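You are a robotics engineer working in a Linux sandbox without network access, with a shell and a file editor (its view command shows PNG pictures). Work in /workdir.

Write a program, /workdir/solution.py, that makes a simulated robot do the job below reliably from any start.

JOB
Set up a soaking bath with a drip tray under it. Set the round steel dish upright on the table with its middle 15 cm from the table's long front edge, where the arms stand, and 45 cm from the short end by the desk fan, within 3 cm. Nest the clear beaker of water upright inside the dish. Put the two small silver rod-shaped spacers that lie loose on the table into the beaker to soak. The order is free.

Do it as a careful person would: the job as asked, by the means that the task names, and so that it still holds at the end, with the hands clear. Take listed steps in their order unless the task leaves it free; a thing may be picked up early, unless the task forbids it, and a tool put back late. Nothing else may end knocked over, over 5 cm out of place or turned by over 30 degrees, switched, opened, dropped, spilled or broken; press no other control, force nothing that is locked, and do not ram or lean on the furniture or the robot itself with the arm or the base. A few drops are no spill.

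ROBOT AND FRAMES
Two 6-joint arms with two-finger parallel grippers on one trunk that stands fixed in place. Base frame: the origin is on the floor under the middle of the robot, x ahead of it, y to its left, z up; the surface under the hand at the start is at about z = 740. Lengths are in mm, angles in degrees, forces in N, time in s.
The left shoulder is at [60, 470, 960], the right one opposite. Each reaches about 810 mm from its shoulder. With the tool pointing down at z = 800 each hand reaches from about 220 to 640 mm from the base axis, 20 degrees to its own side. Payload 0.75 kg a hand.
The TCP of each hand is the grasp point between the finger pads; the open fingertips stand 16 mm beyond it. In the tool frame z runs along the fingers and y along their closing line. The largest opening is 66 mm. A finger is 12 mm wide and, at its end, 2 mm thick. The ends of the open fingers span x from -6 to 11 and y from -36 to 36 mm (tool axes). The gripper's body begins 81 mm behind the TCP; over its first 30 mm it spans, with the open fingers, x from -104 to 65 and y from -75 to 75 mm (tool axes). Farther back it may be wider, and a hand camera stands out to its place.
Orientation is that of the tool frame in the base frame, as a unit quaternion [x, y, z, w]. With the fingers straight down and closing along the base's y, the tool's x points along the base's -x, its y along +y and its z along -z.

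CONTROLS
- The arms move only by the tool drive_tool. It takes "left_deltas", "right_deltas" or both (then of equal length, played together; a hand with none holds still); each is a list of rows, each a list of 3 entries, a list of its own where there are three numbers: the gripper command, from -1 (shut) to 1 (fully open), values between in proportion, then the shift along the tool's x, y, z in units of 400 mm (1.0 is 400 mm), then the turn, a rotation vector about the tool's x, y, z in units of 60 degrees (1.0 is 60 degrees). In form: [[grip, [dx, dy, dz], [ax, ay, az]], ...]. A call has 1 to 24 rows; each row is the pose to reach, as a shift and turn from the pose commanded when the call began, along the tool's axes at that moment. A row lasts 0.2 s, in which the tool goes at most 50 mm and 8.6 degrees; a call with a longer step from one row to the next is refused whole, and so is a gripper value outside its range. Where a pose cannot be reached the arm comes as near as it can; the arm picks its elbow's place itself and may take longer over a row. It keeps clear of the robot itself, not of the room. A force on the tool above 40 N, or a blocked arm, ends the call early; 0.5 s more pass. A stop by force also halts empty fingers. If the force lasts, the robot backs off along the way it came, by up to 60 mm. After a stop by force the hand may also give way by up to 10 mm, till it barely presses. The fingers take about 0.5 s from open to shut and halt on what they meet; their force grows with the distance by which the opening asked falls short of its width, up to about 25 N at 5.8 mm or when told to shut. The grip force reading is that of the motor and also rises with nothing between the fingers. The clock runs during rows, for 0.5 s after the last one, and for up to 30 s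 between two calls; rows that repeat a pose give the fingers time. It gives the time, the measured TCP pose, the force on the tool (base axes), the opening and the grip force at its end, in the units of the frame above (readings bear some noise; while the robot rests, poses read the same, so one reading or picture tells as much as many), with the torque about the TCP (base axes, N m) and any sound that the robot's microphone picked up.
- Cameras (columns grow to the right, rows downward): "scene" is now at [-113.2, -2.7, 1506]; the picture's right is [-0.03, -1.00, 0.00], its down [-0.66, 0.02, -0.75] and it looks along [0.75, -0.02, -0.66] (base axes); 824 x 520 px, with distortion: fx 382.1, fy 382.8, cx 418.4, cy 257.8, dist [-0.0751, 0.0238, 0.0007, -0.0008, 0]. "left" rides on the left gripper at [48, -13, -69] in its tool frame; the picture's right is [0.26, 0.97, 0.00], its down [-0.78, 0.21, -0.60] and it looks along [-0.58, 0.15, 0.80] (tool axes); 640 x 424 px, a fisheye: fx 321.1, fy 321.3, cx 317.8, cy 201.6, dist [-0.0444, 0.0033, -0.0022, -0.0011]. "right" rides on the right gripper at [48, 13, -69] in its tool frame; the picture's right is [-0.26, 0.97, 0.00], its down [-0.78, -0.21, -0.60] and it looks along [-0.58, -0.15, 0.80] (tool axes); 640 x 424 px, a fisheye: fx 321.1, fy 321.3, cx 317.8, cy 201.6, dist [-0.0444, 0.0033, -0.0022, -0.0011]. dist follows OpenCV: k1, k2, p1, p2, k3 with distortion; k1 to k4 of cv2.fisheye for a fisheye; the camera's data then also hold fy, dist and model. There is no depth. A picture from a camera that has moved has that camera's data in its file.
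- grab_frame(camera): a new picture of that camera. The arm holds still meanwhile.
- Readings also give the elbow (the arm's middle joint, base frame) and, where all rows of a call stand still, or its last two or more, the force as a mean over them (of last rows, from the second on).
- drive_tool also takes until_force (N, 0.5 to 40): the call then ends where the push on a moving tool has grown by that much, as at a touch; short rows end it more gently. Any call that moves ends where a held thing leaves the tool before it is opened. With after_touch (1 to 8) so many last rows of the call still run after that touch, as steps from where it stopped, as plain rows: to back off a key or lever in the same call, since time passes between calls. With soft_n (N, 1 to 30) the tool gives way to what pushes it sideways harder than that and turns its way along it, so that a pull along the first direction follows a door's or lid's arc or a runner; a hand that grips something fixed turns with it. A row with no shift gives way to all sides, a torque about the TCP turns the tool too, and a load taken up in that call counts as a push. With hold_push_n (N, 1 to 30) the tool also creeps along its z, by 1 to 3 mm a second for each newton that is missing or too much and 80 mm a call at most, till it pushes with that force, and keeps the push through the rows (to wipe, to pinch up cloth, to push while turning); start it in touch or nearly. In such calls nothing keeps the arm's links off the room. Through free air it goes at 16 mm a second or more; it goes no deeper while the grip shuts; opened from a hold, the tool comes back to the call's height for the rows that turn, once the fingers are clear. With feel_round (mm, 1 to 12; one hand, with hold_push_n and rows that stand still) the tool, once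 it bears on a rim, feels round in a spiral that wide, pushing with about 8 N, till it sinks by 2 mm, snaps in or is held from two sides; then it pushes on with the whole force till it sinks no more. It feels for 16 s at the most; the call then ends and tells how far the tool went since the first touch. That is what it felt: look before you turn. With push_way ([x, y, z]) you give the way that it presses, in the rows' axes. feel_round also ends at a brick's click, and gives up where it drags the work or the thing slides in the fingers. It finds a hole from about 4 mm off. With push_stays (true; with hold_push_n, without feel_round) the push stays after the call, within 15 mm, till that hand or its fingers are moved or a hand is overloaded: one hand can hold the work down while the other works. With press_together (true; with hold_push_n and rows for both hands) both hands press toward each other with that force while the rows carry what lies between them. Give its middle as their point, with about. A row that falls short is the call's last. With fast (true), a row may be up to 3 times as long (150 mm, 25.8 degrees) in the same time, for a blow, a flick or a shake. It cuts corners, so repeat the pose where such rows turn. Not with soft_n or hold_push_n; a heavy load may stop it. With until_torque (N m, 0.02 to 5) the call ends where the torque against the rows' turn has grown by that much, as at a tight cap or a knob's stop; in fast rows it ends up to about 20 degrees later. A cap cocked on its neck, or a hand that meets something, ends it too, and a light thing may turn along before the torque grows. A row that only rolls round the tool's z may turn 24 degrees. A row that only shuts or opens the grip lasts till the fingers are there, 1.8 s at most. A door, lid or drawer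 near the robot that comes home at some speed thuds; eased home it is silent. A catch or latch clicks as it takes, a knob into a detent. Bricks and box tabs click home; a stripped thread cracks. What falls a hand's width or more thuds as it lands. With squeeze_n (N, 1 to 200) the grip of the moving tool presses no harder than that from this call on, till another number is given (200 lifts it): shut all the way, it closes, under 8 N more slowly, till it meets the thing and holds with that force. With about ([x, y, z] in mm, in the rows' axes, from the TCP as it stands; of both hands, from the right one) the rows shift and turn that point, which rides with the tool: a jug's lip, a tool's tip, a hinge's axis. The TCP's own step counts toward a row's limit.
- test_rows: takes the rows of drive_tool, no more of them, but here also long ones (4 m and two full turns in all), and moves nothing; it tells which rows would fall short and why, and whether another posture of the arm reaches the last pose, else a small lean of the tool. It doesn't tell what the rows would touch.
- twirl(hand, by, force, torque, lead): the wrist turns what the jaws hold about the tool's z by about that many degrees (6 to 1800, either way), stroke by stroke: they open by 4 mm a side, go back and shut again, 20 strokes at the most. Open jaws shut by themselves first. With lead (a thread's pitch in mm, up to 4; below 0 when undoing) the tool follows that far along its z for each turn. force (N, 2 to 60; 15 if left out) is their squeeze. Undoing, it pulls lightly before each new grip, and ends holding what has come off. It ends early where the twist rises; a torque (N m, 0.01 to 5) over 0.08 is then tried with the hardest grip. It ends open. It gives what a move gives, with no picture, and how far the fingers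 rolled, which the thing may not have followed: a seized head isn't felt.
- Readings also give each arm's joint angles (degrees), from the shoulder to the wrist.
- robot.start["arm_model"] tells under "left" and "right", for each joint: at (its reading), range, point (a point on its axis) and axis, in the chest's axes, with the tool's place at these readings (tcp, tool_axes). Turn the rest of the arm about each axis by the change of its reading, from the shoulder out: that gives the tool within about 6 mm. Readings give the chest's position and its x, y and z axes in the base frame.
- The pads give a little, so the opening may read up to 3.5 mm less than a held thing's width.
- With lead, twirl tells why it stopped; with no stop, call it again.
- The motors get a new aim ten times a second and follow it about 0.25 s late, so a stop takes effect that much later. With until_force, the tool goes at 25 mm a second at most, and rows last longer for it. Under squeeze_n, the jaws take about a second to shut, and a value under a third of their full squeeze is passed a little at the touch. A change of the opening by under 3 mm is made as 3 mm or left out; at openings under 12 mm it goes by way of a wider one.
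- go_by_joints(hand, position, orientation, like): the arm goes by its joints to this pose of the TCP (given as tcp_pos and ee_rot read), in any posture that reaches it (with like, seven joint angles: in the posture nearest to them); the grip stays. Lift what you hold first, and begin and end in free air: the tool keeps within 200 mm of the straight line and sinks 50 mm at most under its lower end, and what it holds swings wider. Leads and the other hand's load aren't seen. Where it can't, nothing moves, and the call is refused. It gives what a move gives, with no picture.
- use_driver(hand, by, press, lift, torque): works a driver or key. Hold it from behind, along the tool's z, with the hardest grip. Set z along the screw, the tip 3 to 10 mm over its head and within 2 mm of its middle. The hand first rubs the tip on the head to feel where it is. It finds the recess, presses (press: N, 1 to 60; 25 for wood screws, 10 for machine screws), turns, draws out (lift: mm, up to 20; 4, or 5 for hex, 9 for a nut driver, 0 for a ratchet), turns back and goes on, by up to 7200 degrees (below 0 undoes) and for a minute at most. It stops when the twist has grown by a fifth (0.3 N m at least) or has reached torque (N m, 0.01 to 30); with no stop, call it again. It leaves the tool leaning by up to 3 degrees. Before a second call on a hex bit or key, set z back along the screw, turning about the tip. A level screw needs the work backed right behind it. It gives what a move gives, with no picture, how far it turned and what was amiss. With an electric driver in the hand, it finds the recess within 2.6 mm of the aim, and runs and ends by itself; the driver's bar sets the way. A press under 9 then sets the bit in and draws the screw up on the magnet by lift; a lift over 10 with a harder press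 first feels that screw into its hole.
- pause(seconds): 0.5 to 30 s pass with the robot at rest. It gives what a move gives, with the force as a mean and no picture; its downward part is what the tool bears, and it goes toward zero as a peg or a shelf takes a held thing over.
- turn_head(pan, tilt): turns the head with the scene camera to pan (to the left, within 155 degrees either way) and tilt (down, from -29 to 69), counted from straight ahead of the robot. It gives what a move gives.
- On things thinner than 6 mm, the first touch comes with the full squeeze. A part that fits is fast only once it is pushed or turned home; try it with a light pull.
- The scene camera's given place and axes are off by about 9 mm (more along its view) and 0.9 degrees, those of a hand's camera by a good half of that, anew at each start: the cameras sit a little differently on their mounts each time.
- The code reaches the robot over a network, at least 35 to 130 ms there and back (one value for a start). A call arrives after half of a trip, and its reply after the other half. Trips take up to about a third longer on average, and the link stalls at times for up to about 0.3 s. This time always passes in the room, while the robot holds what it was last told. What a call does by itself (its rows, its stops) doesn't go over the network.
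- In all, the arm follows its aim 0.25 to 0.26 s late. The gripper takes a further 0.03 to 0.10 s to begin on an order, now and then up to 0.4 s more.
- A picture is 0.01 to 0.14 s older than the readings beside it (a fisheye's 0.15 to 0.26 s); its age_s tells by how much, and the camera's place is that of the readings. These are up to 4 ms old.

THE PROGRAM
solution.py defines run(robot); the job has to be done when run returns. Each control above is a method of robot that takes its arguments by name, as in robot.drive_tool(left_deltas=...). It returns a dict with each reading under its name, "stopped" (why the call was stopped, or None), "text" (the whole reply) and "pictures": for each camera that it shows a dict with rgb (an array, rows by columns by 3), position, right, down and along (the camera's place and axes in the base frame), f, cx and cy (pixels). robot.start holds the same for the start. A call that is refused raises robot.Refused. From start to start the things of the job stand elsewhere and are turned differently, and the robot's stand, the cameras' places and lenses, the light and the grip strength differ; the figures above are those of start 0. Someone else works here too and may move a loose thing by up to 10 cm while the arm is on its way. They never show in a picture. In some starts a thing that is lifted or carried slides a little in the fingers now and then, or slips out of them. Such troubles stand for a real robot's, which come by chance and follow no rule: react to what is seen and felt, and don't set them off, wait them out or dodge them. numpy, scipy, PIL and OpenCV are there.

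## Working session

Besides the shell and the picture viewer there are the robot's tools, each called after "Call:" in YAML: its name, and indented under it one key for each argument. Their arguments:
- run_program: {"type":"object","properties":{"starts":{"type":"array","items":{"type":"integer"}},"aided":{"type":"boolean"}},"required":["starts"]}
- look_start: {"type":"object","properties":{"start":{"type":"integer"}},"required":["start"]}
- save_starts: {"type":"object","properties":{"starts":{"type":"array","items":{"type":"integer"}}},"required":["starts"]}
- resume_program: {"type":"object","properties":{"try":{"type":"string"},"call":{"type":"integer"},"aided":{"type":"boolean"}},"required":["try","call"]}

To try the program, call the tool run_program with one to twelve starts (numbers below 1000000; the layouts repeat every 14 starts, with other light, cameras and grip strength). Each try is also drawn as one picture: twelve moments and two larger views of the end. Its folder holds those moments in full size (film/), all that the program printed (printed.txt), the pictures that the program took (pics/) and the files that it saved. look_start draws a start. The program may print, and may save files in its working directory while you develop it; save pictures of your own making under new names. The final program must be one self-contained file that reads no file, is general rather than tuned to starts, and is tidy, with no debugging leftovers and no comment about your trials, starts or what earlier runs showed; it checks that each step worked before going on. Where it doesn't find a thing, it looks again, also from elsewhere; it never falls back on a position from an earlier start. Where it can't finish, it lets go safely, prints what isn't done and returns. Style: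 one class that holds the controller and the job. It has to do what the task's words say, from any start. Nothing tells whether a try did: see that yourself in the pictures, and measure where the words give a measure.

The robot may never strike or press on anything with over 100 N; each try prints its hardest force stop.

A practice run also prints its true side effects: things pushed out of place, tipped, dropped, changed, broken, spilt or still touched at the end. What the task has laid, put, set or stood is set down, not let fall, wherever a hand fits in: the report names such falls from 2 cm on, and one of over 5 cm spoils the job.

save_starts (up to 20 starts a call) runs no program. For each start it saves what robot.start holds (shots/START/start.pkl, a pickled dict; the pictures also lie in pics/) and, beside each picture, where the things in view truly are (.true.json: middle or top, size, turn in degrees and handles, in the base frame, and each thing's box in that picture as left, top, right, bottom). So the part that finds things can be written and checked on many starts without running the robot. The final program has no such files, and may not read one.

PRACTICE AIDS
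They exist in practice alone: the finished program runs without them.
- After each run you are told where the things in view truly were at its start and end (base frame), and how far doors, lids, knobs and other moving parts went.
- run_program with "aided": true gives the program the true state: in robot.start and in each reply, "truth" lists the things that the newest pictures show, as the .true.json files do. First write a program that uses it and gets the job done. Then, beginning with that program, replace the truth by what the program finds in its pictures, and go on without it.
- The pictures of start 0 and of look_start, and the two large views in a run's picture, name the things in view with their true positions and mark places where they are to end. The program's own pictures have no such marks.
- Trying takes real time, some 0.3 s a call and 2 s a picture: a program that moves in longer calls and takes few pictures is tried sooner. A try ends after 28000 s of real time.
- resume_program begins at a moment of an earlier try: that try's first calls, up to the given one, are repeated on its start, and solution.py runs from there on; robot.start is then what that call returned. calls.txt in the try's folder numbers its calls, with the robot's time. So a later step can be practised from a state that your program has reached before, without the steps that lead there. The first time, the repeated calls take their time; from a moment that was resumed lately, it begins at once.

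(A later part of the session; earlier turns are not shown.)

```bash
cd /workdir && cat solution.py | sed -n 1,420p
```

```text
"""Set up a soaking bath: dish at its place, beaker in the dish, two spacers in the beaker.

Lengths are in mm and angles in degrees. Each arm first calibrates its wrist and its camera from
a few pictures; every grasp and every release is then aimed with that arm's own camera.
"""
from types import SimpleNamespace

import cv2
import numpy as np
from scipy import ndimage, signal
from scipy.optimize import least_squares
from scipy.spatial.transform import Rotation

# The job.
FROM_FRONT, FROM_END = 150.0, 450.0
CLOSE, NEAR_ENOUGH = 10.0, 18.0              # how near a place is aimed for, and how near will do
SPACER_COUNT = 2
TABLE_Z = 740.0

# The things. A vessel is pinched by its wall, `pinch` from its axis and `depth` under its rim; it is
# seen best at `sight` in tool axes.
DISH = SimpleNamespace(name="dish", hand="left", radius=74.5, height=42.0, floor=14.0, clear=False,
                       pinch=69.0, depth=9.0, flare=16.0, sight=(-30.0, 0.0, 195.0))
BEAKER = SimpleNamespace(name="beaker", hand="right", radius=34.7, height=95.0, clear=True,
                         pinch=34.0, depth=16.0, flare=0.0, sight=(8.0, 0.0, 110.0))
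WALL_WIDTH = 5.0                             # of either vessel, at the most
SPACER_LENGTH, SPACER_WIDTH = 20.0, 5.5
RELEASE_DEPTH = 30.0                         # this far into the beaker the fingers still have room to open

# The robot.
SIDE = {"left": 1.0, "right": -1.0}
JOINTS = [0, 1, 3, 4, 5, 6]
FULL_GAP = 66.0
TIP = 16.0                                   # the fingertips stand this far beyond the TCP
APEX = np.array([9.5, 1.0, TIP])             # fingertip corner next to the camera; y from the pad
PAD = np.array([3.0, 0.0, TIP])              # middle of the fingertips
FINGER = [(TIP, -1.0, 10.0, 2.0), (-44.0, -21.0, 27.0, 25.0),    # sections: z, from x, to x, thickness
          (-62.0, -27.0, 32.0, 27.0), (-81.0, -24.0, 26.0, 24.0)]
SPACER_GAP, WALL_GAP = 24.0, 32.0            # openings with which the fingers come to a grasp
SPACER_HOLDS = [(False, SPACER_GAP, 0.0), (True, 31.0, 0.0),     # whether by its ends, the opening,
                (False, 18.0, 3.0), (False, 18.0, -3.0)]         # and a shift along the closing line
GENTLE, FIRM = 9.0, 200.0                    # squeeze in newtons; a spacer is carried gently
LIFT, OVER_DISH = 22.0, DISH.height + 28.0   # a vessel is carried this high: over the table, over the dish
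EMPTY_GAP = 1.2                              # shut fingers read more than this with anything between them
SURVEY_SIGHT = (-25.0, 0.0, 240.0)           # where a spot of the table is, in tool axes, for an overview
COLUMNS = {"left": (110.0, 310.0), "right": (-110.0, -310.0)}            # y of the overviews
WIDE_COLUMNS = {"left": (220.0, -20.0), "right": (-480.0, -210.0, 10.0)}
SAFE_Z = TABLE_Z + 150.0                     # from here up the hand passes over everything
LEAD_UP = np.array([0.15, 0.45, 0.40, 0.0, 0.0, 0.2])        # command ahead of a rising joint
LEAD_DOWN = np.array([-0.15, -1.30, -0.35, 0.0, -0.3, -0.2])  # and of a falling one
ELBOW_LEAST = 34.0                           # a straighter elbow is too near its singularity
UP = np.array([0.0, 0.0, 1.0])


# ---------------------------------------------------------------- geometry

def turn(degrees):
    """Rotation matrix of a rotation vector given in degrees."""
    return cv2.Rodrigues(np.radians(np.asarray(degrees, float)))[0]


def turn_of(matrix):
    return np.degrees(Rotation.from_matrix(matrix).as_rotvec())


def heading(degrees):
    return np.array([np.cos(np.radians(degrees)), np.sin(np.radians(degrees)), 0.0])


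def bearing(vector):
    return float(np.degrees(np.arctan2(vector[1], vector[0])))


def wrapped(degrees, period=360.0):
    return (degrees + period / 2) % period - period / 2


def apart(a, b):
    """Distance as seen from above."""
    return float(np.hypot(a[0] - b[0], a[1] - b[1]))


def off_path(point, start, end):
    """Distance from a straight path, as seen from above."""
    way = (end - start)[:2]
    return apart(point, start[:2] + way * np.clip((point - start)[:2] @ way / (way @ way + 1e-9), 0.0, 1.0))


def at_height(point, z):
    return np.array([point[0], point[1], z], float)


def pointing(yaw=0.0, lean=0.0, toward=0.0):
    """Tool axes: fingers down, the camera facing `yaw`, the tips swung out by `lean` `toward`."""
    return turn(heading(toward - 90.0) * lean) @ turn(UP * yaw) @ np.diag([-1.0, 1.0, -1.0])


def circle(centre, radius, count=72):
    angles = np.linspace(0, 2 * np.pi, count, endpoint=False)
    return centre + radius * np.stack([np.cos(angles), np.sin(angles), 0 * angles], -1)


def forward(arm, joints):
    """TCP, tool axes, joint axes and joint points that the motors would read at these joints."""
    rot, shift, axes, points = np.eye(3), np.zeros(3), [], []
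    for axis, point, angle in zip(arm.axes, arm.points, joints - arm.zero):
        axes.append(rot @ axis)
        points.append(rot @ point + shift)
        step = turn(axis * angle)
        shift = shift + rot @ (point - step @ point)
        rot = rot @ step
    return rot @ arm.tcp + shift, rot @ arm.tool, np.array(axes), np.array(points)


def inverse(arm, pos, rot, joints, twist=(0.0, 0.0, 0.0)):
    """Joints near the given ones for a pose, with the wrist joints off by `twist`; else None."""
    joints = np.array(joints, float)
    for _ in range(40):
        tcp, tool, axes, points = forward(arm, joints)
        miss = np.r_[pos - tcp, 3.0 * turn_of(rot @ (turn(twist @ axes[3:]) @ tool).T)]
        if np.abs(miss).max() < 0.02:
            return joints
        jacobian = np.r_[np.radians(np.cross(axes, tcp - points)).T, 3.0 * axes.T]
        step = np.linalg.solve(jacobian.T @ jacobian + 1e-3 * np.eye(6), jacobian.T @ miss)
        joints += step * min(1.0, 25.0 / np.abs(step).max())
    return None


def project(view, points):
    """Pixels, in a hand camera's fisheye picture, of points in the base frame."""
    x, y, z = np.moveaxis((np.asarray(points, float) - view.pos) @ view.axes, -1, 0)
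    radial = np.hypot(x, y) + 1e-9
    angle = np.arctan2(radial, z)
    scale = angle * np.polyval(np.r_[view.dist[::-1], 1.0], np.minimum(angle, 1.5) ** 2) / radial
    return np.stack([x * scale, y * scale], -1) * view.matrix.diagonal()[:2] + view.matrix[:2, 2]


def rays(view, pixels):
    """Unit directions, in the base frame, of pixels."""
    flat = cv2.fisheye.undistortPoints(np.asarray(pixels, float).reshape(-1, 1, 2), view.matrix, view.dist)[:, 0]
    out = np.c_[flat, np.ones(len(flat))] @ view.axes.T
    return out / np.linalg.norm(out, axis=1, keepdims=True)


def sample(view, image, points):
    """Values of an image of this view at a two-dimensional array of points."""
    pixels = project(view, points).astype(np.float32)
    return cv2.remap(image, pixels[..., 0], pixels[..., 1], cv2.INTER_LINEAR)


def grid(low, high, z, step):
    """Points of a level rectangle, with x along the first index and y along the second."""
    x, y = np.meshgrid(np.arange(low[0], high[0], step), np.arange(low[1], high[1], step), indexing="ij")
    return np.stack([x, y, np.full_like(x, z, dtype=float)], -1)


# ---------------------------------------------------------------- self-calibration

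def matched_rays(views):
    """For each pair of views, the rays to the features of the room that both show."""
    sift, matcher, found, pairs = cv2.SIFT_create(1500, contrastThreshold=0.02), cv2.BFMatcher(), [], []
    for view in views:
        keys, marks = sift.detectAndCompute(view.grey.astype(np.uint8), (view.clear > 0.5).astype(np.uint8))
        found.append((np.array([key.pt for key in keys]) - 0.25, marks))
    for i, (spots_i, marks_i) in enumerate(found):
        for j, (spots_j, marks_j) in enumerate(found[:i]):
            if min(len(spots_i), len(spots_j)) < 10:
                continue
            good = [(a.queryIdx, a.trainIdx) for a, b in matcher.knnMatch(marks_i, marks_j, k=2)
                    if a.distance < 0.72 * b.distance
                    and np.linalg.norm(spots_i[a.queryIdx] - spots_j[a.trainIdx]) > 6]
            if len(good) >= 12:
                first, second = np.array(good).T
                pairs.append((i, j, rays(views[i], spots_i[first]), rays(views[j], spots_j[second])))
    return pairs


def wrist_twist(views):
    """The wrist joints' remaining offsets, from how the room shifts as the hand moves; or None."""
    pairs = matched_rays(views)

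    def misses(x):
        slack = x[3:].reshape(-1, 6)
        turns = [turn(x[:3] @ view.wrist + 0.2 * s[:3]) for view, s in zip(views, slack)]
        places = [view.tcp + t @ (view.pos - view.tcp) + 0.7 * s[3:] for view, t, s in zip(views, turns, slack)]
        out = []
        for i, j, first, second in pairs:
            normal = np.cross(places[i] - places[j], first @ turns[i].T)
            normal /= np.linalg.norm(normal, axis=1, keepdims=True)
            out.append((normal * (second @ turns[j].T)).sum(1) / 0.002)
        return np.concatenate(out)

    if len(pairs) < 3:
        return None
    x = np.zeros(3 + 6 * len(views))
    prior = np.r_[np.full(3, 1 / 6.0), np.ones(len(x) - 3)]
    for reach in (25.0, 16.0, 10.0, 6.0, 4.0, 2.5, 1.7, 1.2, 1.2, 1.2, 1.2, 1.2):
        weights = 1.2 / (reach + misses(x) ** 2 / reach)
        x = least_squares(lambda y: np.r_[weights * misses(y), prior * y], x, max_nfev=6).x
    return x[:3] if (np.abs(misses(x)) < 1.5).sum() >= 60 and np.abs(x[3:]).max() < 3.0 else None


def mount_shift(views):
    """How far the camera sits from its given place, in tool axes, from the fingertips; or None."""
    view = views[-1]
    brightest = np.max([v.grey / np.percentile(v.grey, 90) for v in views], 0).astype(np.float32)
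    apexes = [APEX * [1, side, 1] + [0, side * view.gap / 2, 0] for side in (-1, 1)]

    def pixels(points):
        return project(view, view.tcp + np.asarray(points) @ view.tool.T)

    seen = []
    for apex in apexes:
        expected, ahead, behind = pixels([apex, apex + UP, apex * [1, 1.012, 1]])
        corner = np.round(expected).astype(int) - 50
        patch = cv2.resize(brightest[corner[1]:corner[1] + 100, corner[0]:corner[0] + 100], None, fx=3, fy=3)
        dark = ndimage.binary_opening(patch < np.percentile(patch, [8, 85]).mean(), np.ones((3, 3)))
        labels, count = ndimage.label(dark)
        if count == 0:
            return None
        spots = np.argwhere(labels == np.bincount(labels[dark]).argmax())[:, ::-1]
        seen.append(corner + (spots[np.argmax(spots @ (ahead - behind))] + 0.5) / 3 - 0.5)
    fit = least_squares(lambda shift: (pixels(apexes - shift) - seen).ravel(), np.zeros(3))
    return fit.x if np.abs(fit.fun).max() < 2.0 and np.linalg.norm(fit.x) < 30.0 else None


def finger_points(side, gap):
    """Points along the edges of one finger, in tool axes."""
    corners = np.array([[[x, side * (gap / 2 + y), z] for x in (back, front) for y in (0.0, thick)]
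                        for z, back, front, thick in FINGER])
    return np.concatenate([np.linspace(a, b, 7).reshape(-1, 3) for a, b in zip(corners, corners[1:])])


def room(pos, rot, gap, rims):
    """How far fingers, camera and gripper keep from these vessels as the hand comes straight to a pose."""
    body, camera = grid((-104, -75), (66, 76), -81.0, 18.7), grid((28, -35), (69, 36), -55.0, 10.0)
    hand = np.r_[finger_points(-1, gap), finger_points(1, gap), body.reshape(-1, 3), camera.reshape(-1, 3)]
    points = np.concatenate([pos + (hand - back * UP) @ rot.T for back in (0, 30, 60, 90)])
    return min((np.maximum(np.linalg.norm(points[:, :2] - rims[vessel.name][:2], axis=1) - vessel.radius,
                           points[:, 2] - rims[vessel.name][2]).min()
                for vessel in (DISH, BEAKER) if vessel.name in rims), default=np.inf)


def clear_of_fingers(view):
    """Mask of the part of a hand camera's picture that shows the room."""
    rows, columns = np.indices(view.grey.shape)
    clear = (np.hypot(columns - view.matrix[0, 2], rows - view.matrix[1, 2]) < 312).astype(np.uint8)
    for side in (-1, 1):
        outline = project(view, view.tcp + finger_points(side, view.gap) @ view.tool.T)
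        cv2.fillConvexPoly(clear, cv2.convexHull(np.round(outline).astype(np.int32)), 0)
    return cv2.erode(clear, np.ones((7, 7), np.uint8), borderValue=0).astype(np.float32)


# ---------------------------------------------------------------- finding things in a picture

def shade(view, points):
    """Logarithm of the brightness at these points, and which of them the picture shows well."""
    away = points - view.pos
    steep = -away[..., 2] > 0.5 * np.linalg.norm(away, axis=-1)
    return np.log(sample(view, view.grey, points) + 12.0), (sample(view, view.clear, points) > 0.99) & steep


def tint(view, points):
    """Logarithm of the brightness at these points over the table's, their colour, and which are colourless."""
    channels = np.log((cv2.blur(sample(view, view.rgb, points), (3, 3)) + 12.0) / (view.table_rgb + 12.0))
    colour = np.ptp(channels, axis=2)
    return channels.mean(2), colour, colour < (0.5 if is_burnt(view) else 0.24)


def is_burnt(view):
    """Whether the table is overexposed, which hides the picture's colour cast."""
    return view.table_rgb.max() > 248


def rim_guesses(view, vessel, z, low, high, count=4):
    """Middles, in a rectangle, of level circles like a vessel's rim: a dark line, or a dark disc's edge."""
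    step, half = vessel.radius / 28.0, 32
    points = grid(low - half * step, high + half * step, z, step)
    level, shown = shade(view, points)
    offsets = np.add.outer(np.arange(-half, half + 1), 1j * np.arange(-half, half + 1))
    if vessel.clear:
        xx, xy, yy = (ndimage.gaussian_filter(level, 1.0, order) for order in ((2, 0), (1, 1), (0, 2)))
        facing, power, sizes = (xx - yy + 2j * xy) * (xx + yy > 0), 2, (25.8, 27.0, 28.2, 29.4, 30.4)
    else:
        x, y = (ndimage.gaussian_filter(level, 0.9, order) for order in ((1, 0), (0, 1)))
        facing, power, sizes = x + 1j * y, 1, (26.8, 28.0, 29.2)
    facing *= ndimage.binary_erosion(shown, iterations=2) / (np.abs(facing) + 0.02)
    scores = []
    for size in sizes:
        band = np.exp(-(np.abs(offsets) - size) ** 2)
        band /= band.sum()
        agreement = signal.correlate(facing, band * (offsets / size) ** power, "valid", "fft").real
        scores.append(agreement / np.maximum(signal.correlate(shown, band, "valid", "fft"), 0.7))
    score = np.max(scores, 0)
    peaks = np.argwhere((score == ndimage.maximum_filter(score, 9)) & (score > 0.15))
    return [points[i + half, j + half] for i, j in sorted(peaks, key=lambda p: -score[tuple(p)])[:count]]


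def rim_merit(vessel, level, shown, blur):
    """How much each spot on lines that cross a rim outward, in steps of 0.25 mm, looks like that rim."""
    if vessel.clear:
        soft = ndimage.gaussian_filter(level, (0.8 * blur, 0.6), mode=("nearest", "wrap"))
        line = np.minimum(np.roll(soft, 9, 0), np.roll(soft, -9, 0)) - soft
        return np.maximum(line, 0.0) * ndimage.minimum_filter1d(shown, 21, 0) / (np.abs(line) + 0.1)
    rise = 4 * ndimage.gaussian_filter(level, (blur, 0.6), (1, 0), mode=("nearest", "wrap"))
    rise *= ndimage.minimum_filter1d(shown, 13, 0)
    beyond = np.roll(ndimage.maximum_filter1d(np.abs(rise), 15, 0), -19, 0)
    return np.maximum(rise, 0.0) / (np.abs(rise) + 1.5 * beyond + 0.05)


def fit_rim(view, vessel, guess):
    """A vessel's level rim near a guess; its apparent size tells its height."""
    outward, offsets = circle(np.zeros(3), 1.0, 120), np.arange(-26.0, 26.1, 0.25)
    basis, centre, size = np.c_[outward[:, :2], np.ones(120)], np.array(guess, float), vessel.radius
    steps = np.mgrid[-9:10, -9:10, -9:10].reshape(3, -1).T
    for stride, blur in ((min(1.0, size / 50), 4.0), (0.3, 2.5), (0.1, 2.5)):
        level, shown = shade(view, centre + (size + offsets)[:, None, None] * outward)
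        merit = rim_merit(vessel, level, shown, blur)
        rows = np.round(len(offsets) // 2 + 4 * stride * steps @ basis.T).astype(int)
        best = stride * steps[merit[rows, np.arange(120)].sum(1).argmax()]
        centre, size = centre + [best[0], best[1], 0.0], size + best[2]
    on_rim = merit[np.abs(offsets) < 0.6].max(0) > 0.3
    shown = shown[np.abs(offsets) < 4.0].all(0)
    bulge = level[np.abs(offsets - 0.25) <= 0.75].mean(0) - level[np.abs(offsets - 3.5) <= 1.5].min(0)
    bulge = ndimage.uniform_filter1d(shown * bulge, 3, mode="wrap")
    return SimpleNamespace(
        view=view, centre=view.pos + (centre - view.pos) * vessel.radius / size, level=centre,
        shown=shown.mean(), support=(on_rim & shown).mean(),
        spout=bearing(outward[bulge.argmax()]) if vessel.clear and bulge.max() > 0.25 else None)


def is_rim(vessel, rim, least):
    """Whether a fit shows this vessel along at least this share of its rim, and along most of what is in view."""
    return rim.support >= max(least, (0.63 if vessel.clear else 0.55) * rim.shown)


def find_rim(view, vessel, low, high):
    """The best fit of a vessel's rim in a rectangle, or None."""
    z = view.table_z + vessel.height
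    rims = [fit_rim(view, vessel, guess) for guess in rim_guesses(view, vessel, z, low, high)]
    rims = [rim for rim in rims if is_rim(vessel, rim, 0.4) and abs(rim.centre[2] - z) < 28]
    return max(rims, key=lambda rim: rim.support, default=None)


def fit_rod(view, guess):
    """Middle, yaw and sharpness of the spacer-sized rectangle that fits best near a guess."""
    flat, near = grid((-20, -20), (20.1, 20.1), 0.0, 0.25), np.s_[58:103, 58:103]
    length, width = round(4 * SPACER_LENGTH), round(4 * SPACER_WIDTH)

    def outline(yaw):
        points = guess + flat @ turn(UP * yaw).T
        level = shade(view, points)[0]
        ends = np.abs(ndimage.uniform_filter1d(ndimage.gaussian_filter1d(level, 3, 0, 1), width, 1))
        sides = np.abs(ndimage.uniform_filter1d(ndimage.gaussian_filter1d(level, 3, 1, 1), length, 0))
        score = sum(np.sqrt(np.roll(ends, sign * length // 2, 0)) + 2 * np.sqrt(np.roll(sides, sign * width // 2, 1))
                    for sign in (-1, 1))[near]
        centre = points[near][np.unravel_index(score.argmax(), score.shape)]
        return SimpleNamespace(centre=centre, yaw=float(yaw), sharpness=score.max())

    rough = max(map(outline, range(-90, 90, 12)), key=lambda rod: rod.sharpness)
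    return max(map(outline, rough.yaw + np.arange(-8, 9, 2)), key=lambda rod: rod.sharpness)


def bar_contrast(level):
    """How much a spacer-sized bar at each spot of a picture in millimetres differs from all four of its sides."""
    spots, best = grid((-16, -16), (17, 17), 0.0, 1.0), 0.0
    patches = [((0, 0), (8.5, 2.5)), ((0, 6.5), (7.5, 2)), ((0, -6.5), (7.5, 2)), ((14, 0), (2, 3)), ((-14, 0), (2, 3))]
    for yaw in range(0, 180, 15):
        turned = (spots @ turn(UP * yaw))[..., :2]
        kernels = [np.clip(half - np.abs(turned - middle), 0.0, 1.0).prod(2) for middle, half in patches]
        bar, *sides = (cv2.filter2D(level, -1, kernel / kernel.sum()) for kernel in kernels)
        best = np.maximum(best, np.maximum(np.min(sides, 0) - bar, bar - np.max(sides, 0)))
    return best


def stands_out(view, rod):
    """Whether a rod is sharp, and clearly darker than an even, colourless margin close around it."""
    flat = grid((-15, -7), (16, 8), 0.0, 1.0)
    light, _, grey = tint(view, rod.centre + flat @ turn(UP * rod.yaw).T)
    margin = (np.abs(flat[..., :2]) - (14, 6)).max(2) == 0
    slope = flat[margin] + UP
    ripple = np.ptp(light[margin] - slope @ np.linalg.lstsq(slope, light[margin], rcond=None)[0])
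    depth = light[margin].mean() - light[7:-7, 6:-6].mean()
    return rod.sharpness > 0.85 and grey[margin].mean() > 0.9 and depth > max(0.25, 1.5 * ripple)


def lies_along(view, rod, side):
    """Whether a rod has a coloured thing all along one side, and is darker than the table on its other three."""
    flat = grid((-16, -13), (17, 14), 0.0, 1.0)
    light, colour, _ = tint(view, rod.centre + (flat * [1, side, 1]) @ turn(UP * rod.yaw).T)
    core = (np.abs(flat[..., :2]) <= (8, 1)).all(2)
    margin = ((np.abs(flat[..., :2]) - (14, 6)).max(2) == 0) & (flat[..., 1] <= 0)
    return (rod.sharpness > 0.77 and light[margin].min() > light[core].mean() + 0.12 and light[margin].mean() > -0.7
            and colour[:, -7:].max(1).min() > max(0.4, 1.3 * colour[core].mean()))


def find_rods(view, low, high):
    """Small colourless rods in a rectangle of the table, each alone or standing out from a thing beside it."""
    low, high = np.clip([low, high], view.pos[:2] - 320, view.pos[:2] + 320)
    points = grid(low - 20, high + 21, view.table_z + SPACER_WIDTH / 2, 1.0)
    level, shown = shade(view, points)
    light, colour, grey = tint(view, points)
    contrast = bar_contrast(level) * ndimage.minimum_filter(shown, 25)
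    peaks = (contrast == ndimage.maximum_filter(contrast, 15)) & (contrast > 0.04)
    ring, rods = np.round(circle(np.zeros(3), 16.0, 100)[:, :2]).astype(int), []
    for spot in np.argwhere(peaks[20:-20, 20:-20]) + 20:
        around, spot = tuple((spot + ring).T), tuple(spot)
        bare = np.mean(grey[around] & (light[around] > -0.7))
        unrest = np.abs(np.diff(light[around][::3])).sum()
        crossed = ndimage.black_tophat(level[around], 11, mode="wrap").max() > 0.1 + 0.4 * contrast[spot]
        alone = grey[spot] and bare > 0.9 and not crossed and contrast[spot] > 0.04 + 0.15 * unrest
        if alone or (bare > 0.45 and (0.06 if np.mean(colour[around] > 0.4) > 0.12 else 0.14) < contrast[spot] < 0.6):
            rod = fit_rod(view, points[spot])
            least = 0.45 if is_burnt(view) and unrest < 0.3 else 0.9 if unrest > 1.4 else 0.65
            if ((alone and rod.sharpness > least) or (grey[spot] and contrast[spot] > 0.14 and stands_out(view, rod))
                    or any(lies_along(view, rod, side) for side in (1, -1))):
                rods.append(rod)
    return rods
```

```bash
cd /workdir && cat solution.py | sed -n 420,820p
```

```text
def things_around(view, rod):
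    """The spots near a spacer, a millimetre apart, that other things take up."""
    flat = grid((-32, -32), (33, 33), 0.0, 1.0)
    points = rod.centre + flat @ turn(UP * rod.yaw).T
    light, _, grey = tint(view, points)
    beyond = (np.abs(flat[..., :2]) > (13, 6)).any(2)
    return points[beyond & shade(view, points)[1] & ~(grey & (light > -0.9))]


def crossing(view, points, z):
    """Where the lines of sight to these points pass a height."""
    return points + (view.pos - points) * (z - points[..., 2:]) / (view.pos[2] - points[..., 2:])


def rods_in_beaker(view, rim):
    """How many spacers' worth of the beaker's floor is darker or brighter than the rest, seen through its mouth."""
    points = grid(rim[:2] - 30, rim[:2] + 30, rim[2] - BEAKER.height + 7, 0.5)
    level, shown = shade(view, points)
    for spots in (points, crossing(view, points, rim[2])):
        shown &= np.linalg.norm((spots - rim)[..., :2], axis=-1) < BEAKER.radius - 5
    odd = shown & (np.abs(level - ndimage.median_filter(level, 41)) > 0.1)
    return ndimage.binary_opening(odd, iterations=2).sum() * 0.25 / (SPACER_LENGTH * SPACER_WIDTH)


def is_bare(views, spot, radius):
    """Whether the pictures show nothing but table top around a spot."""
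    points, bare = grid(spot[:2] - radius, spot[:2] + radius, TABLE_Z, 3.0), False
    for view in views:
        level, shown = shade(view, points)
        bare = bare | (shown & (level > np.log(0.68 * np.percentile(view.grey, 85) + 12.0)))
    return np.mean(bare) > 0.985


def find_edge(views, inside, outward, span):
    """The nearest straight line past which the table turns dark, as a point and its outward normal.

    It is sought from `inside` along the bearing `outward`, within `span` to either side.
    """
    across, along = np.arange(0.0, 400.0, 2.0), np.arange(-span, span + 1.0, 4.0)
    points = inside + across[:, None, None] * heading(outward) + along[:, None] * heading(outward + 90)
    falls, counts = 0.0, 0.0
    for view in views:
        level, shown = shade(view, points)
        shown = ndimage.minimum_filter1d(shown, 11, 0)
        falls = falls + shown * np.clip(-ndimage.gaussian_filter1d(level, 2, 0, 1) / 0.08, 0.0, 1.0)
        counts = counts + shown
    slopes = np.tan(np.radians(np.arange(-8, 8.1, 0.5)))
    rows = np.round(np.arange(len(across))[:, None, None] + slopes[:, None] * along / 2.0).astype(int)
    lines = np.clip(rows, 0, len(across) - 1), np.arange(len(along))
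    support = (falls / np.maximum(counts, 1))[lines].sum(2) / np.maximum((counts > 0)[lines].sum(2), 0.5 * len(along))
    strong = np.flatnonzero(support.max(1) > 0.55)
    if len(strong) == 0:
        return None
    near = support[strong[0]:strong[0] + 8]
    row, slope = np.array(ndimage.center_of_mass(np.maximum(near - 0.9 * near.max(), 0.0)))
    return inside + heading(outward) * 2.0 * (strong[0] + row), heading(outward + 8 - 0.5 * slope)


class SoakingBath:
    """The controller of both arms and the job."""

    def __init__(self, robot):
        self.robot = robot
        self.reading = dict(robot.start)
        self.arms = {hand: self.new_arm(hand) for hand in SIDE}
        self.corner = None          # the table's front corner by the fan
        self.goal = None            # where the dish's middle is to be
        self.rims = {}              # middle of each vessel's rim, as last seen
        self.missed = {DISH.name: [], BEAKER.name: []}   # where a close look did not show them
        self.spacers = []           # the loose spacers, as last seen
        self.overview = []          # the last pictures of the table around them
        self.soaking = 0            # how many spacers lie in the beaker
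        self.held = None            # what is held, by which hand, and the pose in which it was taken

    # ------------------------------------------------------------ controller

    def new_arm(self, hand):
        model = self.reading["arm_model"][hand]
        chest, origin = np.array(self.reading["chest axes"]).T, np.array(self.reading["chest position"])
        axes = np.array(model["axis"])[JOINTS] @ chest.T
        return SimpleNamespace(
            axes=axes / np.linalg.norm(axes, axis=1, keepdims=True),
            points=np.array(model["point"])[JOINTS] @ chest.T + origin,
            zero=np.array(model["at"])[JOINTS], limits=np.array(model["range"])[JOINTS],
            tcp=chest @ model["tcp"] + origin,
            tool=Rotation.from_matrix(chest @ np.array(model["tool_axes"]).T).as_matrix(),
            command=self.read_pose(hand), grip=1.0, squeeze=FIRM, leads={1: LEAD_UP.copy(), -1: LEAD_DOWN.copy()},
            calibrated=False, twist=np.zeros(3), mount=np.zeros(3), table_z=TABLE_Z)

    def read_pose(self, hand):
        return (np.array(self.reading[hand + "_tcp_pos"], float),
                Rotation.from_quat(self.reading[hand + "_ee_rot"]).as_matrix())

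    def joints(self, hand):
        rounded = np.array(self.reading[hand + "_joint angles"], float)[JOINTS]
        exact = inverse(self.arms[hand], *self.read_pose(hand), rounded)
        return rounded if exact is None else exact

    def pose(self, hand):
        """The TCP and the tool's true axes."""
        arm = self.arms[hand]
        pos, rot = self.read_pose(hand)
        return pos, turn(arm.twist @ forward(arm, self.joints(hand))[2][3:]) @ rot

    def gap(self, hand):
        return self.reading[hand + "_finger_gap"]

    def posture(self, hand, pos, rot):
        """The joints for a pose that the arm reaches at ease, else None."""
        arm = self.arms[hand]
        wrist = pos - rot[:, 2] * np.linalg.norm(arm.tcp - arm.points[4])
        links = np.linalg.norm(np.diff(arm.points[[1, 2, 4]], axis=0), axis=1).sum()
        if np.linalg.norm(wrist - arm.points[1]) > links:
            return None
        joints = inverse(arm, pos, rot, arm.zero, arm.twist)
        if joints is None:
            return None
        joints = wrapped(joints)
        within = (joints > arm.limits[:, 0] + 5).all() and (joints < arm.limits[:, 1] - 5).all()
        return joints if within and joints[2] > ELBOW_LEAST and abs(joints[3]) < 70 else None

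    def lead(self, hand):
        """How far each joint's command leads it now, as far as its friction accounts for that."""
        arm, joints = self.arms[hand], self.joints(hand)
        commanded = inverse(arm, *arm.command, joints)
        return np.clip(0.0 if commanded is None else commanded - joints, *np.sort([arm.leads[-1], arm.leads[1]], 0))

    def drive(self, hand, aims):
        """Play commanded poses, split where a step is too long. False if the robot cut them short."""
        arm = self.arms[hand]
        steps, (pos, rot) = [], arm.command
        for next_pos, next_rot in aims:
            swing = turn_of(next_rot @ rot.T)
            parts = int(max(np.linalg.norm(next_pos - pos) / 48.0, np.linalg.norm(swing) / 8.3)) + 1
            steps += [(pos + (next_pos - pos) * k / parts, turn(swing * k / parts) @ rot) for k in range(1, parts + 1)]
            pos, rot = next_pos, next_rot
        for first in range(0, len(steps), 24):
            part, (pos, rot) = steps[first:first + 24], arm.command
            rows = [[arm.grip, (rot.T @ (p - pos) / 400.0).tolist(), (turn_of(rot.T @ r) / 60.0).tolist()]
                    for p, r in part]
            try:
                reply = self.robot.drive_tool(**{hand + "_deltas": rows}, squeeze_n=arm.squeeze)
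            except self.robot.Refused as refusal:
                raise RuntimeError(f"a move was refused: {refusal}") from None
            self.reading.update(reply)
            arm.command = part[-1]
            if reply["stopped"] or "out of reach" in reply["text"]:
                arm.command = self.read_pose(hand)
                return False
        return True

    def move(self, hand, pos, rot=None, speed=200.0, gap=None, free=True):
        """Take the TCP straight to a pose, with each joint's command leading it by its friction.

        The leads are learnt from moves that are `free` of touch.
        """
        arm = self.arms[hand]
        start, start_rot = self.pose(hand)
        joints = self.joints(hand)
        pos, rot = np.asarray(pos, float), start_rot if rot is None else rot
        goal = self.posture(hand, pos, rot)
        tool_turn = turn_of(rot @ start_rot.T) @ UP
        if goal is not None:
            by_joints = (goal - joints) @ (forward(arm, joints)[2] @ UP * [1, 0, 0, 0, 0, 1])
            tool_turn += 360.0 * round((by_joints - tool_turn) / 360.0)
        rest = turn_of(rot @ (turn(UP * tool_turn) @ start_rot).T)
        swing = np.hypot(tool_turn, np.linalg.norm(rest))
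        seconds = max(np.linalg.norm(pos - start) / speed, swing / min(30.0, speed / 3))
        count = int(seconds / 0.2 * 1.3) + 2
        pace = np.minimum(1.0, np.minimum(np.arange(1, count + 1), np.arange(count, 0, -1)) / max(1.0, count / 4))
        lead, run, aims = self.lead(hand), np.zeros(6), []
        for share in np.cumsum(pace) / pace.sum():
            waypoint = start + (pos - start) * share, turn(rest * share) @ turn(UP * tool_turn * share) @ start_rot
            following = inverse(arm, *waypoint, joints, arm.twist)
            if following is None:
                raise RuntimeError(f"the {hand} arm does not reach {np.round(pos)}")
            step, joints = following - joints, following
            run = np.where(step * run < 0, step, run + step)
            lead = np.where(np.abs(run) < 0.04, lead, np.where(run > 0, arm.leads[1], arm.leads[-1]))
            aims.append(forward(arm, joints + lead)[:2])
        if gap is not None:
            arm.grip = 2.0 * gap / FULL_GAP - 1.0
        if not self.drive(hand, aims + aims[-1:]):
            raise RuntimeError(self.reading["stopped"] or f"the {hand} arm fell short")
        if free:
            short = np.clip(joints - self.joints(hand), -0.6, 0.6)
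            for way, leads in arm.leads.items():
                leads += 0.6 * short * (way * run > 0.4)

    def settle(self, hand, pos, rot=None, speed=200.0, gap=None, within=1.5):
        """Move, and correct what the soft joints leave."""
        rot = self.pose(hand)[1] if rot is None else rot
        for _ in range(3):
            self.move(hand, pos, rot, speed, gap)
            if np.abs(self.pose(hand)[0] - pos).max() < within:
                break

    def set_gap(self, hand, gap):
        arm = self.arms[hand]
        arm.grip = 2.0 * gap / FULL_GAP - 1.0
        if not any(self.drive(hand, [arm.command] * 3) for _ in range(3)) or self.gap(hand) < gap - 5.0:
            raise RuntimeError(f"the {hand} fingers did not move freely")

    def look(self, hand):
        """A new picture of a hand's camera, with that camera's calibrated pose."""
        arm, picture = self.arms[hand], self.robot.grab_frame(camera=hand)["pictures"][hand]
        rgb, (tcp, tool) = picture["rgb"].astype(np.float32), self.pose(hand)
        wrist = forward(arm, self.joints(hand))[2][3:]
        correction = turn(arm.twist @ wrist)
        axes = Rotation.from_matrix(np.array([picture[name] for name in ("right", "down", "along")]).T).as_matrix()
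        view = SimpleNamespace(
            rgb=rgb, grey=rgb.mean(2), tcp=tcp, tool=tool, wrist=wrist, gap=self.gap(hand), table_z=arm.table_z,
            pos=tcp + correction @ (picture["position"] - tcp) + tool @ arm.mount, axes=correction @ axes,
            matrix=np.array([[picture["f"], 0, picture["cx"]], [0, picture["fy"], picture["cy"]], [0, 0, 1.0]]),
            dist=np.array(picture["dist"], float))
        view.clear = clear_of_fingers(view)
        view.table_rgb = np.percentile(rgb[view.clear > 0.5], 75, axis=0)
        return view

    def rise(self, hand, z=SAFE_Z):
        """Draw the hand back along its fingers till it is this high."""
        pos, rot = self.pose(hand)
        if pos[2] < z - 8:
            back = pos + rot[:, 2] * (z - pos[2]) / rot[2, 2]
            self.move(hand, back, speed=120.0)

    def travel(self, hand, pos, rot, gap=None, speed=200.0):
        """Go to a pose high over the table, without sweeping anything on the way."""
        self.rise(hand, min(SAFE_Z, pos[2]))
        self.move(hand, pos, rot, speed, gap)

    def touch_down(self, hand, pos, rot, press=0.0):
        """Lower the hand toward this pose in steps, till it or its load rests on something, and ease off.

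        The command is left `press` mm below where it rests.
        """
        for height in (22.0, 16.0, 10.0, 4.0, 0.0, -4.0, -8.0, -12.0, -16.0):
            before, aim = self.pose(hand)[0][2], pos + height * UP
            if height <= 0 or before > aim[2] + 3.0:
                self.move(hand, aim, rot, speed=70.0 if height > 20 else 40.0, free=False)
                z = self.pose(hand)[0][2]
                if before - z < 1.2 and z > aim[2] + 3.5:
                    break
        pos, rot = forward(self.arms[hand], self.joints(hand) + self.lead(hand))[:2]
        self.drive(hand, [(pos - press * UP, rot)] * 2)

    def park(self, hand):
        self.travel(hand, np.array([250.0, SIDE[hand] * 330.0, TABLE_Z + 260]), pointing(), FULL_GAP)

    def calibrate(self, hand):
        """Find the wrist's offsets and the camera's place from pictures along a short tour."""
        arm, views = self.arms[hand], []
        tour = [(260, 300, 270), (260, 140, 270), (370, 130, 210), (360, 290, 200), (230, 220, 200), (310, 60, 240)]
        for count, (x, y, height) in enumerate(tour, 1):
            self.move(hand, [x, SIDE[hand] * y, TABLE_Z + height], pointing(), gap=FULL_GAP)
            views.append(self.look(hand))
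            if count >= 4:
                twist, mount = wrist_twist(views), mount_shift(views)
                if twist is not None and mount is not None:
                    arm.calibrated, arm.twist, arm.mount = True, twist, mount
                    return
        raise RuntimeError(f"the {hand} hand's camera could not be calibrated")

    # ------------------------------------------------------------ looking

    def look_at(self, hand, point, sight=SURVEY_SIGHT, yaw=0.0):
        """A picture with the point at `sight` in tool axes, the tool leaning as far as reach demands."""
        outward = bearing(point - self.arms[hand].points[1])
        for lean in (0.0, 8.0, 16.0, 24.0, 32.0):
            rot = pointing(yaw, lean, outward)
            if self.posture(hand, point - rot @ sight, rot) is not None:
                self.travel(hand, point - rot @ sight, rot, None if self.held else FULL_GAP)
                return self.look(hand)
        return None

    def survey(self, hand, wide=False):
        """Pictures of this hand's side of the table, one after the other; `wide` ones from other places."""
        first = 200.0 if self.corner is None else self.corner[0] + 50.0
        columns = WIDE_COLUMNS[hand] if wide else COLUMNS[hand]
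        for count, y in enumerate(columns):
            for x in (0.0, 100.0, 200.0)[::-1 if count % 2 else 1]:
                spot = np.array([first + x + 30.0 * wide, y, TABLE_Z])
                view = self.look_at(hand, spot, yaw=-30.0 * SIDE[hand] * wide)
                if view is not None:
                    yield view

    def strip(self, centre=None, reach=150.0):
        """The rectangle of the table in which the loose things can be, or its part around a point."""
        low, high = self.corner[:2] - [0.0, 1050.0], self.corner[:2] + [340.0, -10.0]
        if centre is None:
            return low, high
        centre = np.clip(centre[:2], low, high)
        return np.maximum(low, centre - reach), np.minimum(high, centre + reach)

    def measure_edge(self, views, inside, outward, span, yaw):
        """Find a table's edge in these pictures, then measure it from nearly above, as it is rounded."""
        rough = find_edge(views, inside, outward, span)
        view = rough and self.look_at("left", rough[0] - 40.0 * rough[1], yaw=yaw)
        edge = view and find_edge([view], rough[0] - 40.0 * rough[1], outward, 80.0)
        return edge if edge and apart(edge[0], rough[0]) < 30 else None

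    def find_table(self):
        """Measure the table's front edge and its end by the fan, and from them the dish's place."""
        views = []
        for wide in (False, True):
            views += self.survey("left", wide)
            front = self.measure_edge(views, np.array([430.0, 20.0, TABLE_Z]), 180.0, 200.0, -90.0)
            end = front and self.measure_edge(views, np.array([front[0][0] + 140.0, 180.0, TABLE_Z]), 90.0, 80.0, 0.0)
            if end:
                normals, offsets = np.array([front[1], end[1]])[:, :2], np.array([front[0] @ front[1], end[0] @ end[1]])
                self.corner = np.array([front[0][0], end[0][1], TABLE_Z])
                self.goal = np.append(np.linalg.solve(normals, offsets - [FROM_FRONT, FROM_END]), TABLE_Z)
                self.note_rim(DISH, views)
                return
        raise RuntimeError("the table's edges were not found")

    def note_rim(self, vessel, views):
        """Remember where these pictures show a vessel best."""
        rims = [rim for rim in (find_rim(view, vessel, *self.strip()) for view in views) if rim]
        if rims:
            self.rims[vessel.name] = max(rims, key=lambda rim: rim.support).level

    def places_to_look(self, vessel, hand):
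        """Where a vessel was, and then where new pictures show something like it."""
        if vessel.name in self.rims:
            yield self.rims[vessel.name]
        for wide in (False, True):
            for view in self.survey(hand, wide):
                rim = find_rim(view, vessel, *self.strip())
                if rim:
                    yield rim.level

    def inspect(self, vessel, hand=None):
        """Measure a vessel's rim from above, seeking it if it is not where it was."""
        hand = hand or vessel.hand
        for guess in self.places_to_look(vessel, hand):
            for _ in range(3):
                view = self.look_at(hand, guess, vessel.sight)
                rim = view and find_rim(view, vessel, *self.strip(guess))
                if not rim:
                    break
                if apart(rim.centre, guess) < 15 and is_rim(vessel, rim, 0.5):
                    self.rims[vessel.name] = rim.centre
                    return rim
                guess = rim.level
        raise RuntimeError(f"the {vessel.name} was not found")

    def confirm(self, vessel, hand):
        """Look from where the hand is: measure a vessel's rim anew, if it still stands where it did.

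        A vessel that was found again at the very place where such a look had missed it is just hard to see there.
        """
        known = self.rims[vessel.name]
        rim = fit_rim(self.look(hand), vessel, known)
        if is_rim(vessel, rim, 0.2 if vessel.clear else 0.12):
            return rim
        if any(apart(known, place) < 8 for place in self.missed[vessel.name]):
            return SimpleNamespace(centre=known, level=known)
        self.missed[vessel.name].append(known)
        raise RuntimeError(f"the {vessel.name} is no longer seen where it was")

    def hidden(self, view, point):
        """Whether a vessel is in the line of sight to a point on the table, or its rim nearly so."""
        for vessel in (DISH, BEAKER):
            if vessel.name in self.rims:
                rim = self.rims[vessel.name]
                passing = crossing(view, point, rim[2])
                if off_path(rim, point, passing) < vessel.radius or apart(rim, passing) < vessel.radius + 6:
                    return True
        return False

    def find_spacers(self, wide):
        """Look over the table for the beaker and for the spacers that are still to soak, the clearest first."""
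        self.overview = list(self.survey("right"))
        if wide:
            self.overview += self.survey("right", wide=True)
        if BEAKER.name not in self.rims:
            self.note_rim(BEAKER, self.overview)
        groups = []
        for view in self.overview:
            for rod in find_rods(view, *self.strip()):
                if not self.hidden(view, rod.centre) and self.spacer_grasp(rod, {}) is not None:
                    group = next((group for group in groups if apart(group[0].centre, rod.centre) < 14), None)
                    if group is None:
                        groups.append([rod])
                    else:
                        group.append(rod)
        groups.sort(key=lambda group: -sum(rod.sharpness for rod in group))
        self.spacers = [max(group, key=lambda rod: rod.sharpness) for group in groups[:SPACER_COUNT - self.soaking]]

    def spacer_near(self, rod, reach):
        """Look from where the hand is, and measure a spacer anew."""
        view = self.look("right")
        seen = min(find_rods(view, *self.strip(rod.centre, reach)), default=None,
                   key=lambda other: apart(other.centre, rod.centre))
        if seen is None or apart(seen.centre, rod.centre) > reach:
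            seen = fit_rod(view, at_height(rod.centre, view.table_z + SPACER_WIDTH / 2))
        if seen.sharpness < 0.45 * max(1.0, rod.sharpness) or abs(wrapped(seen.yaw - rod.yaw, 180.0)) > 25:
            raise RuntimeError("the spacer is no longer where it was")
        seen.around = things_around(view, seen)
```

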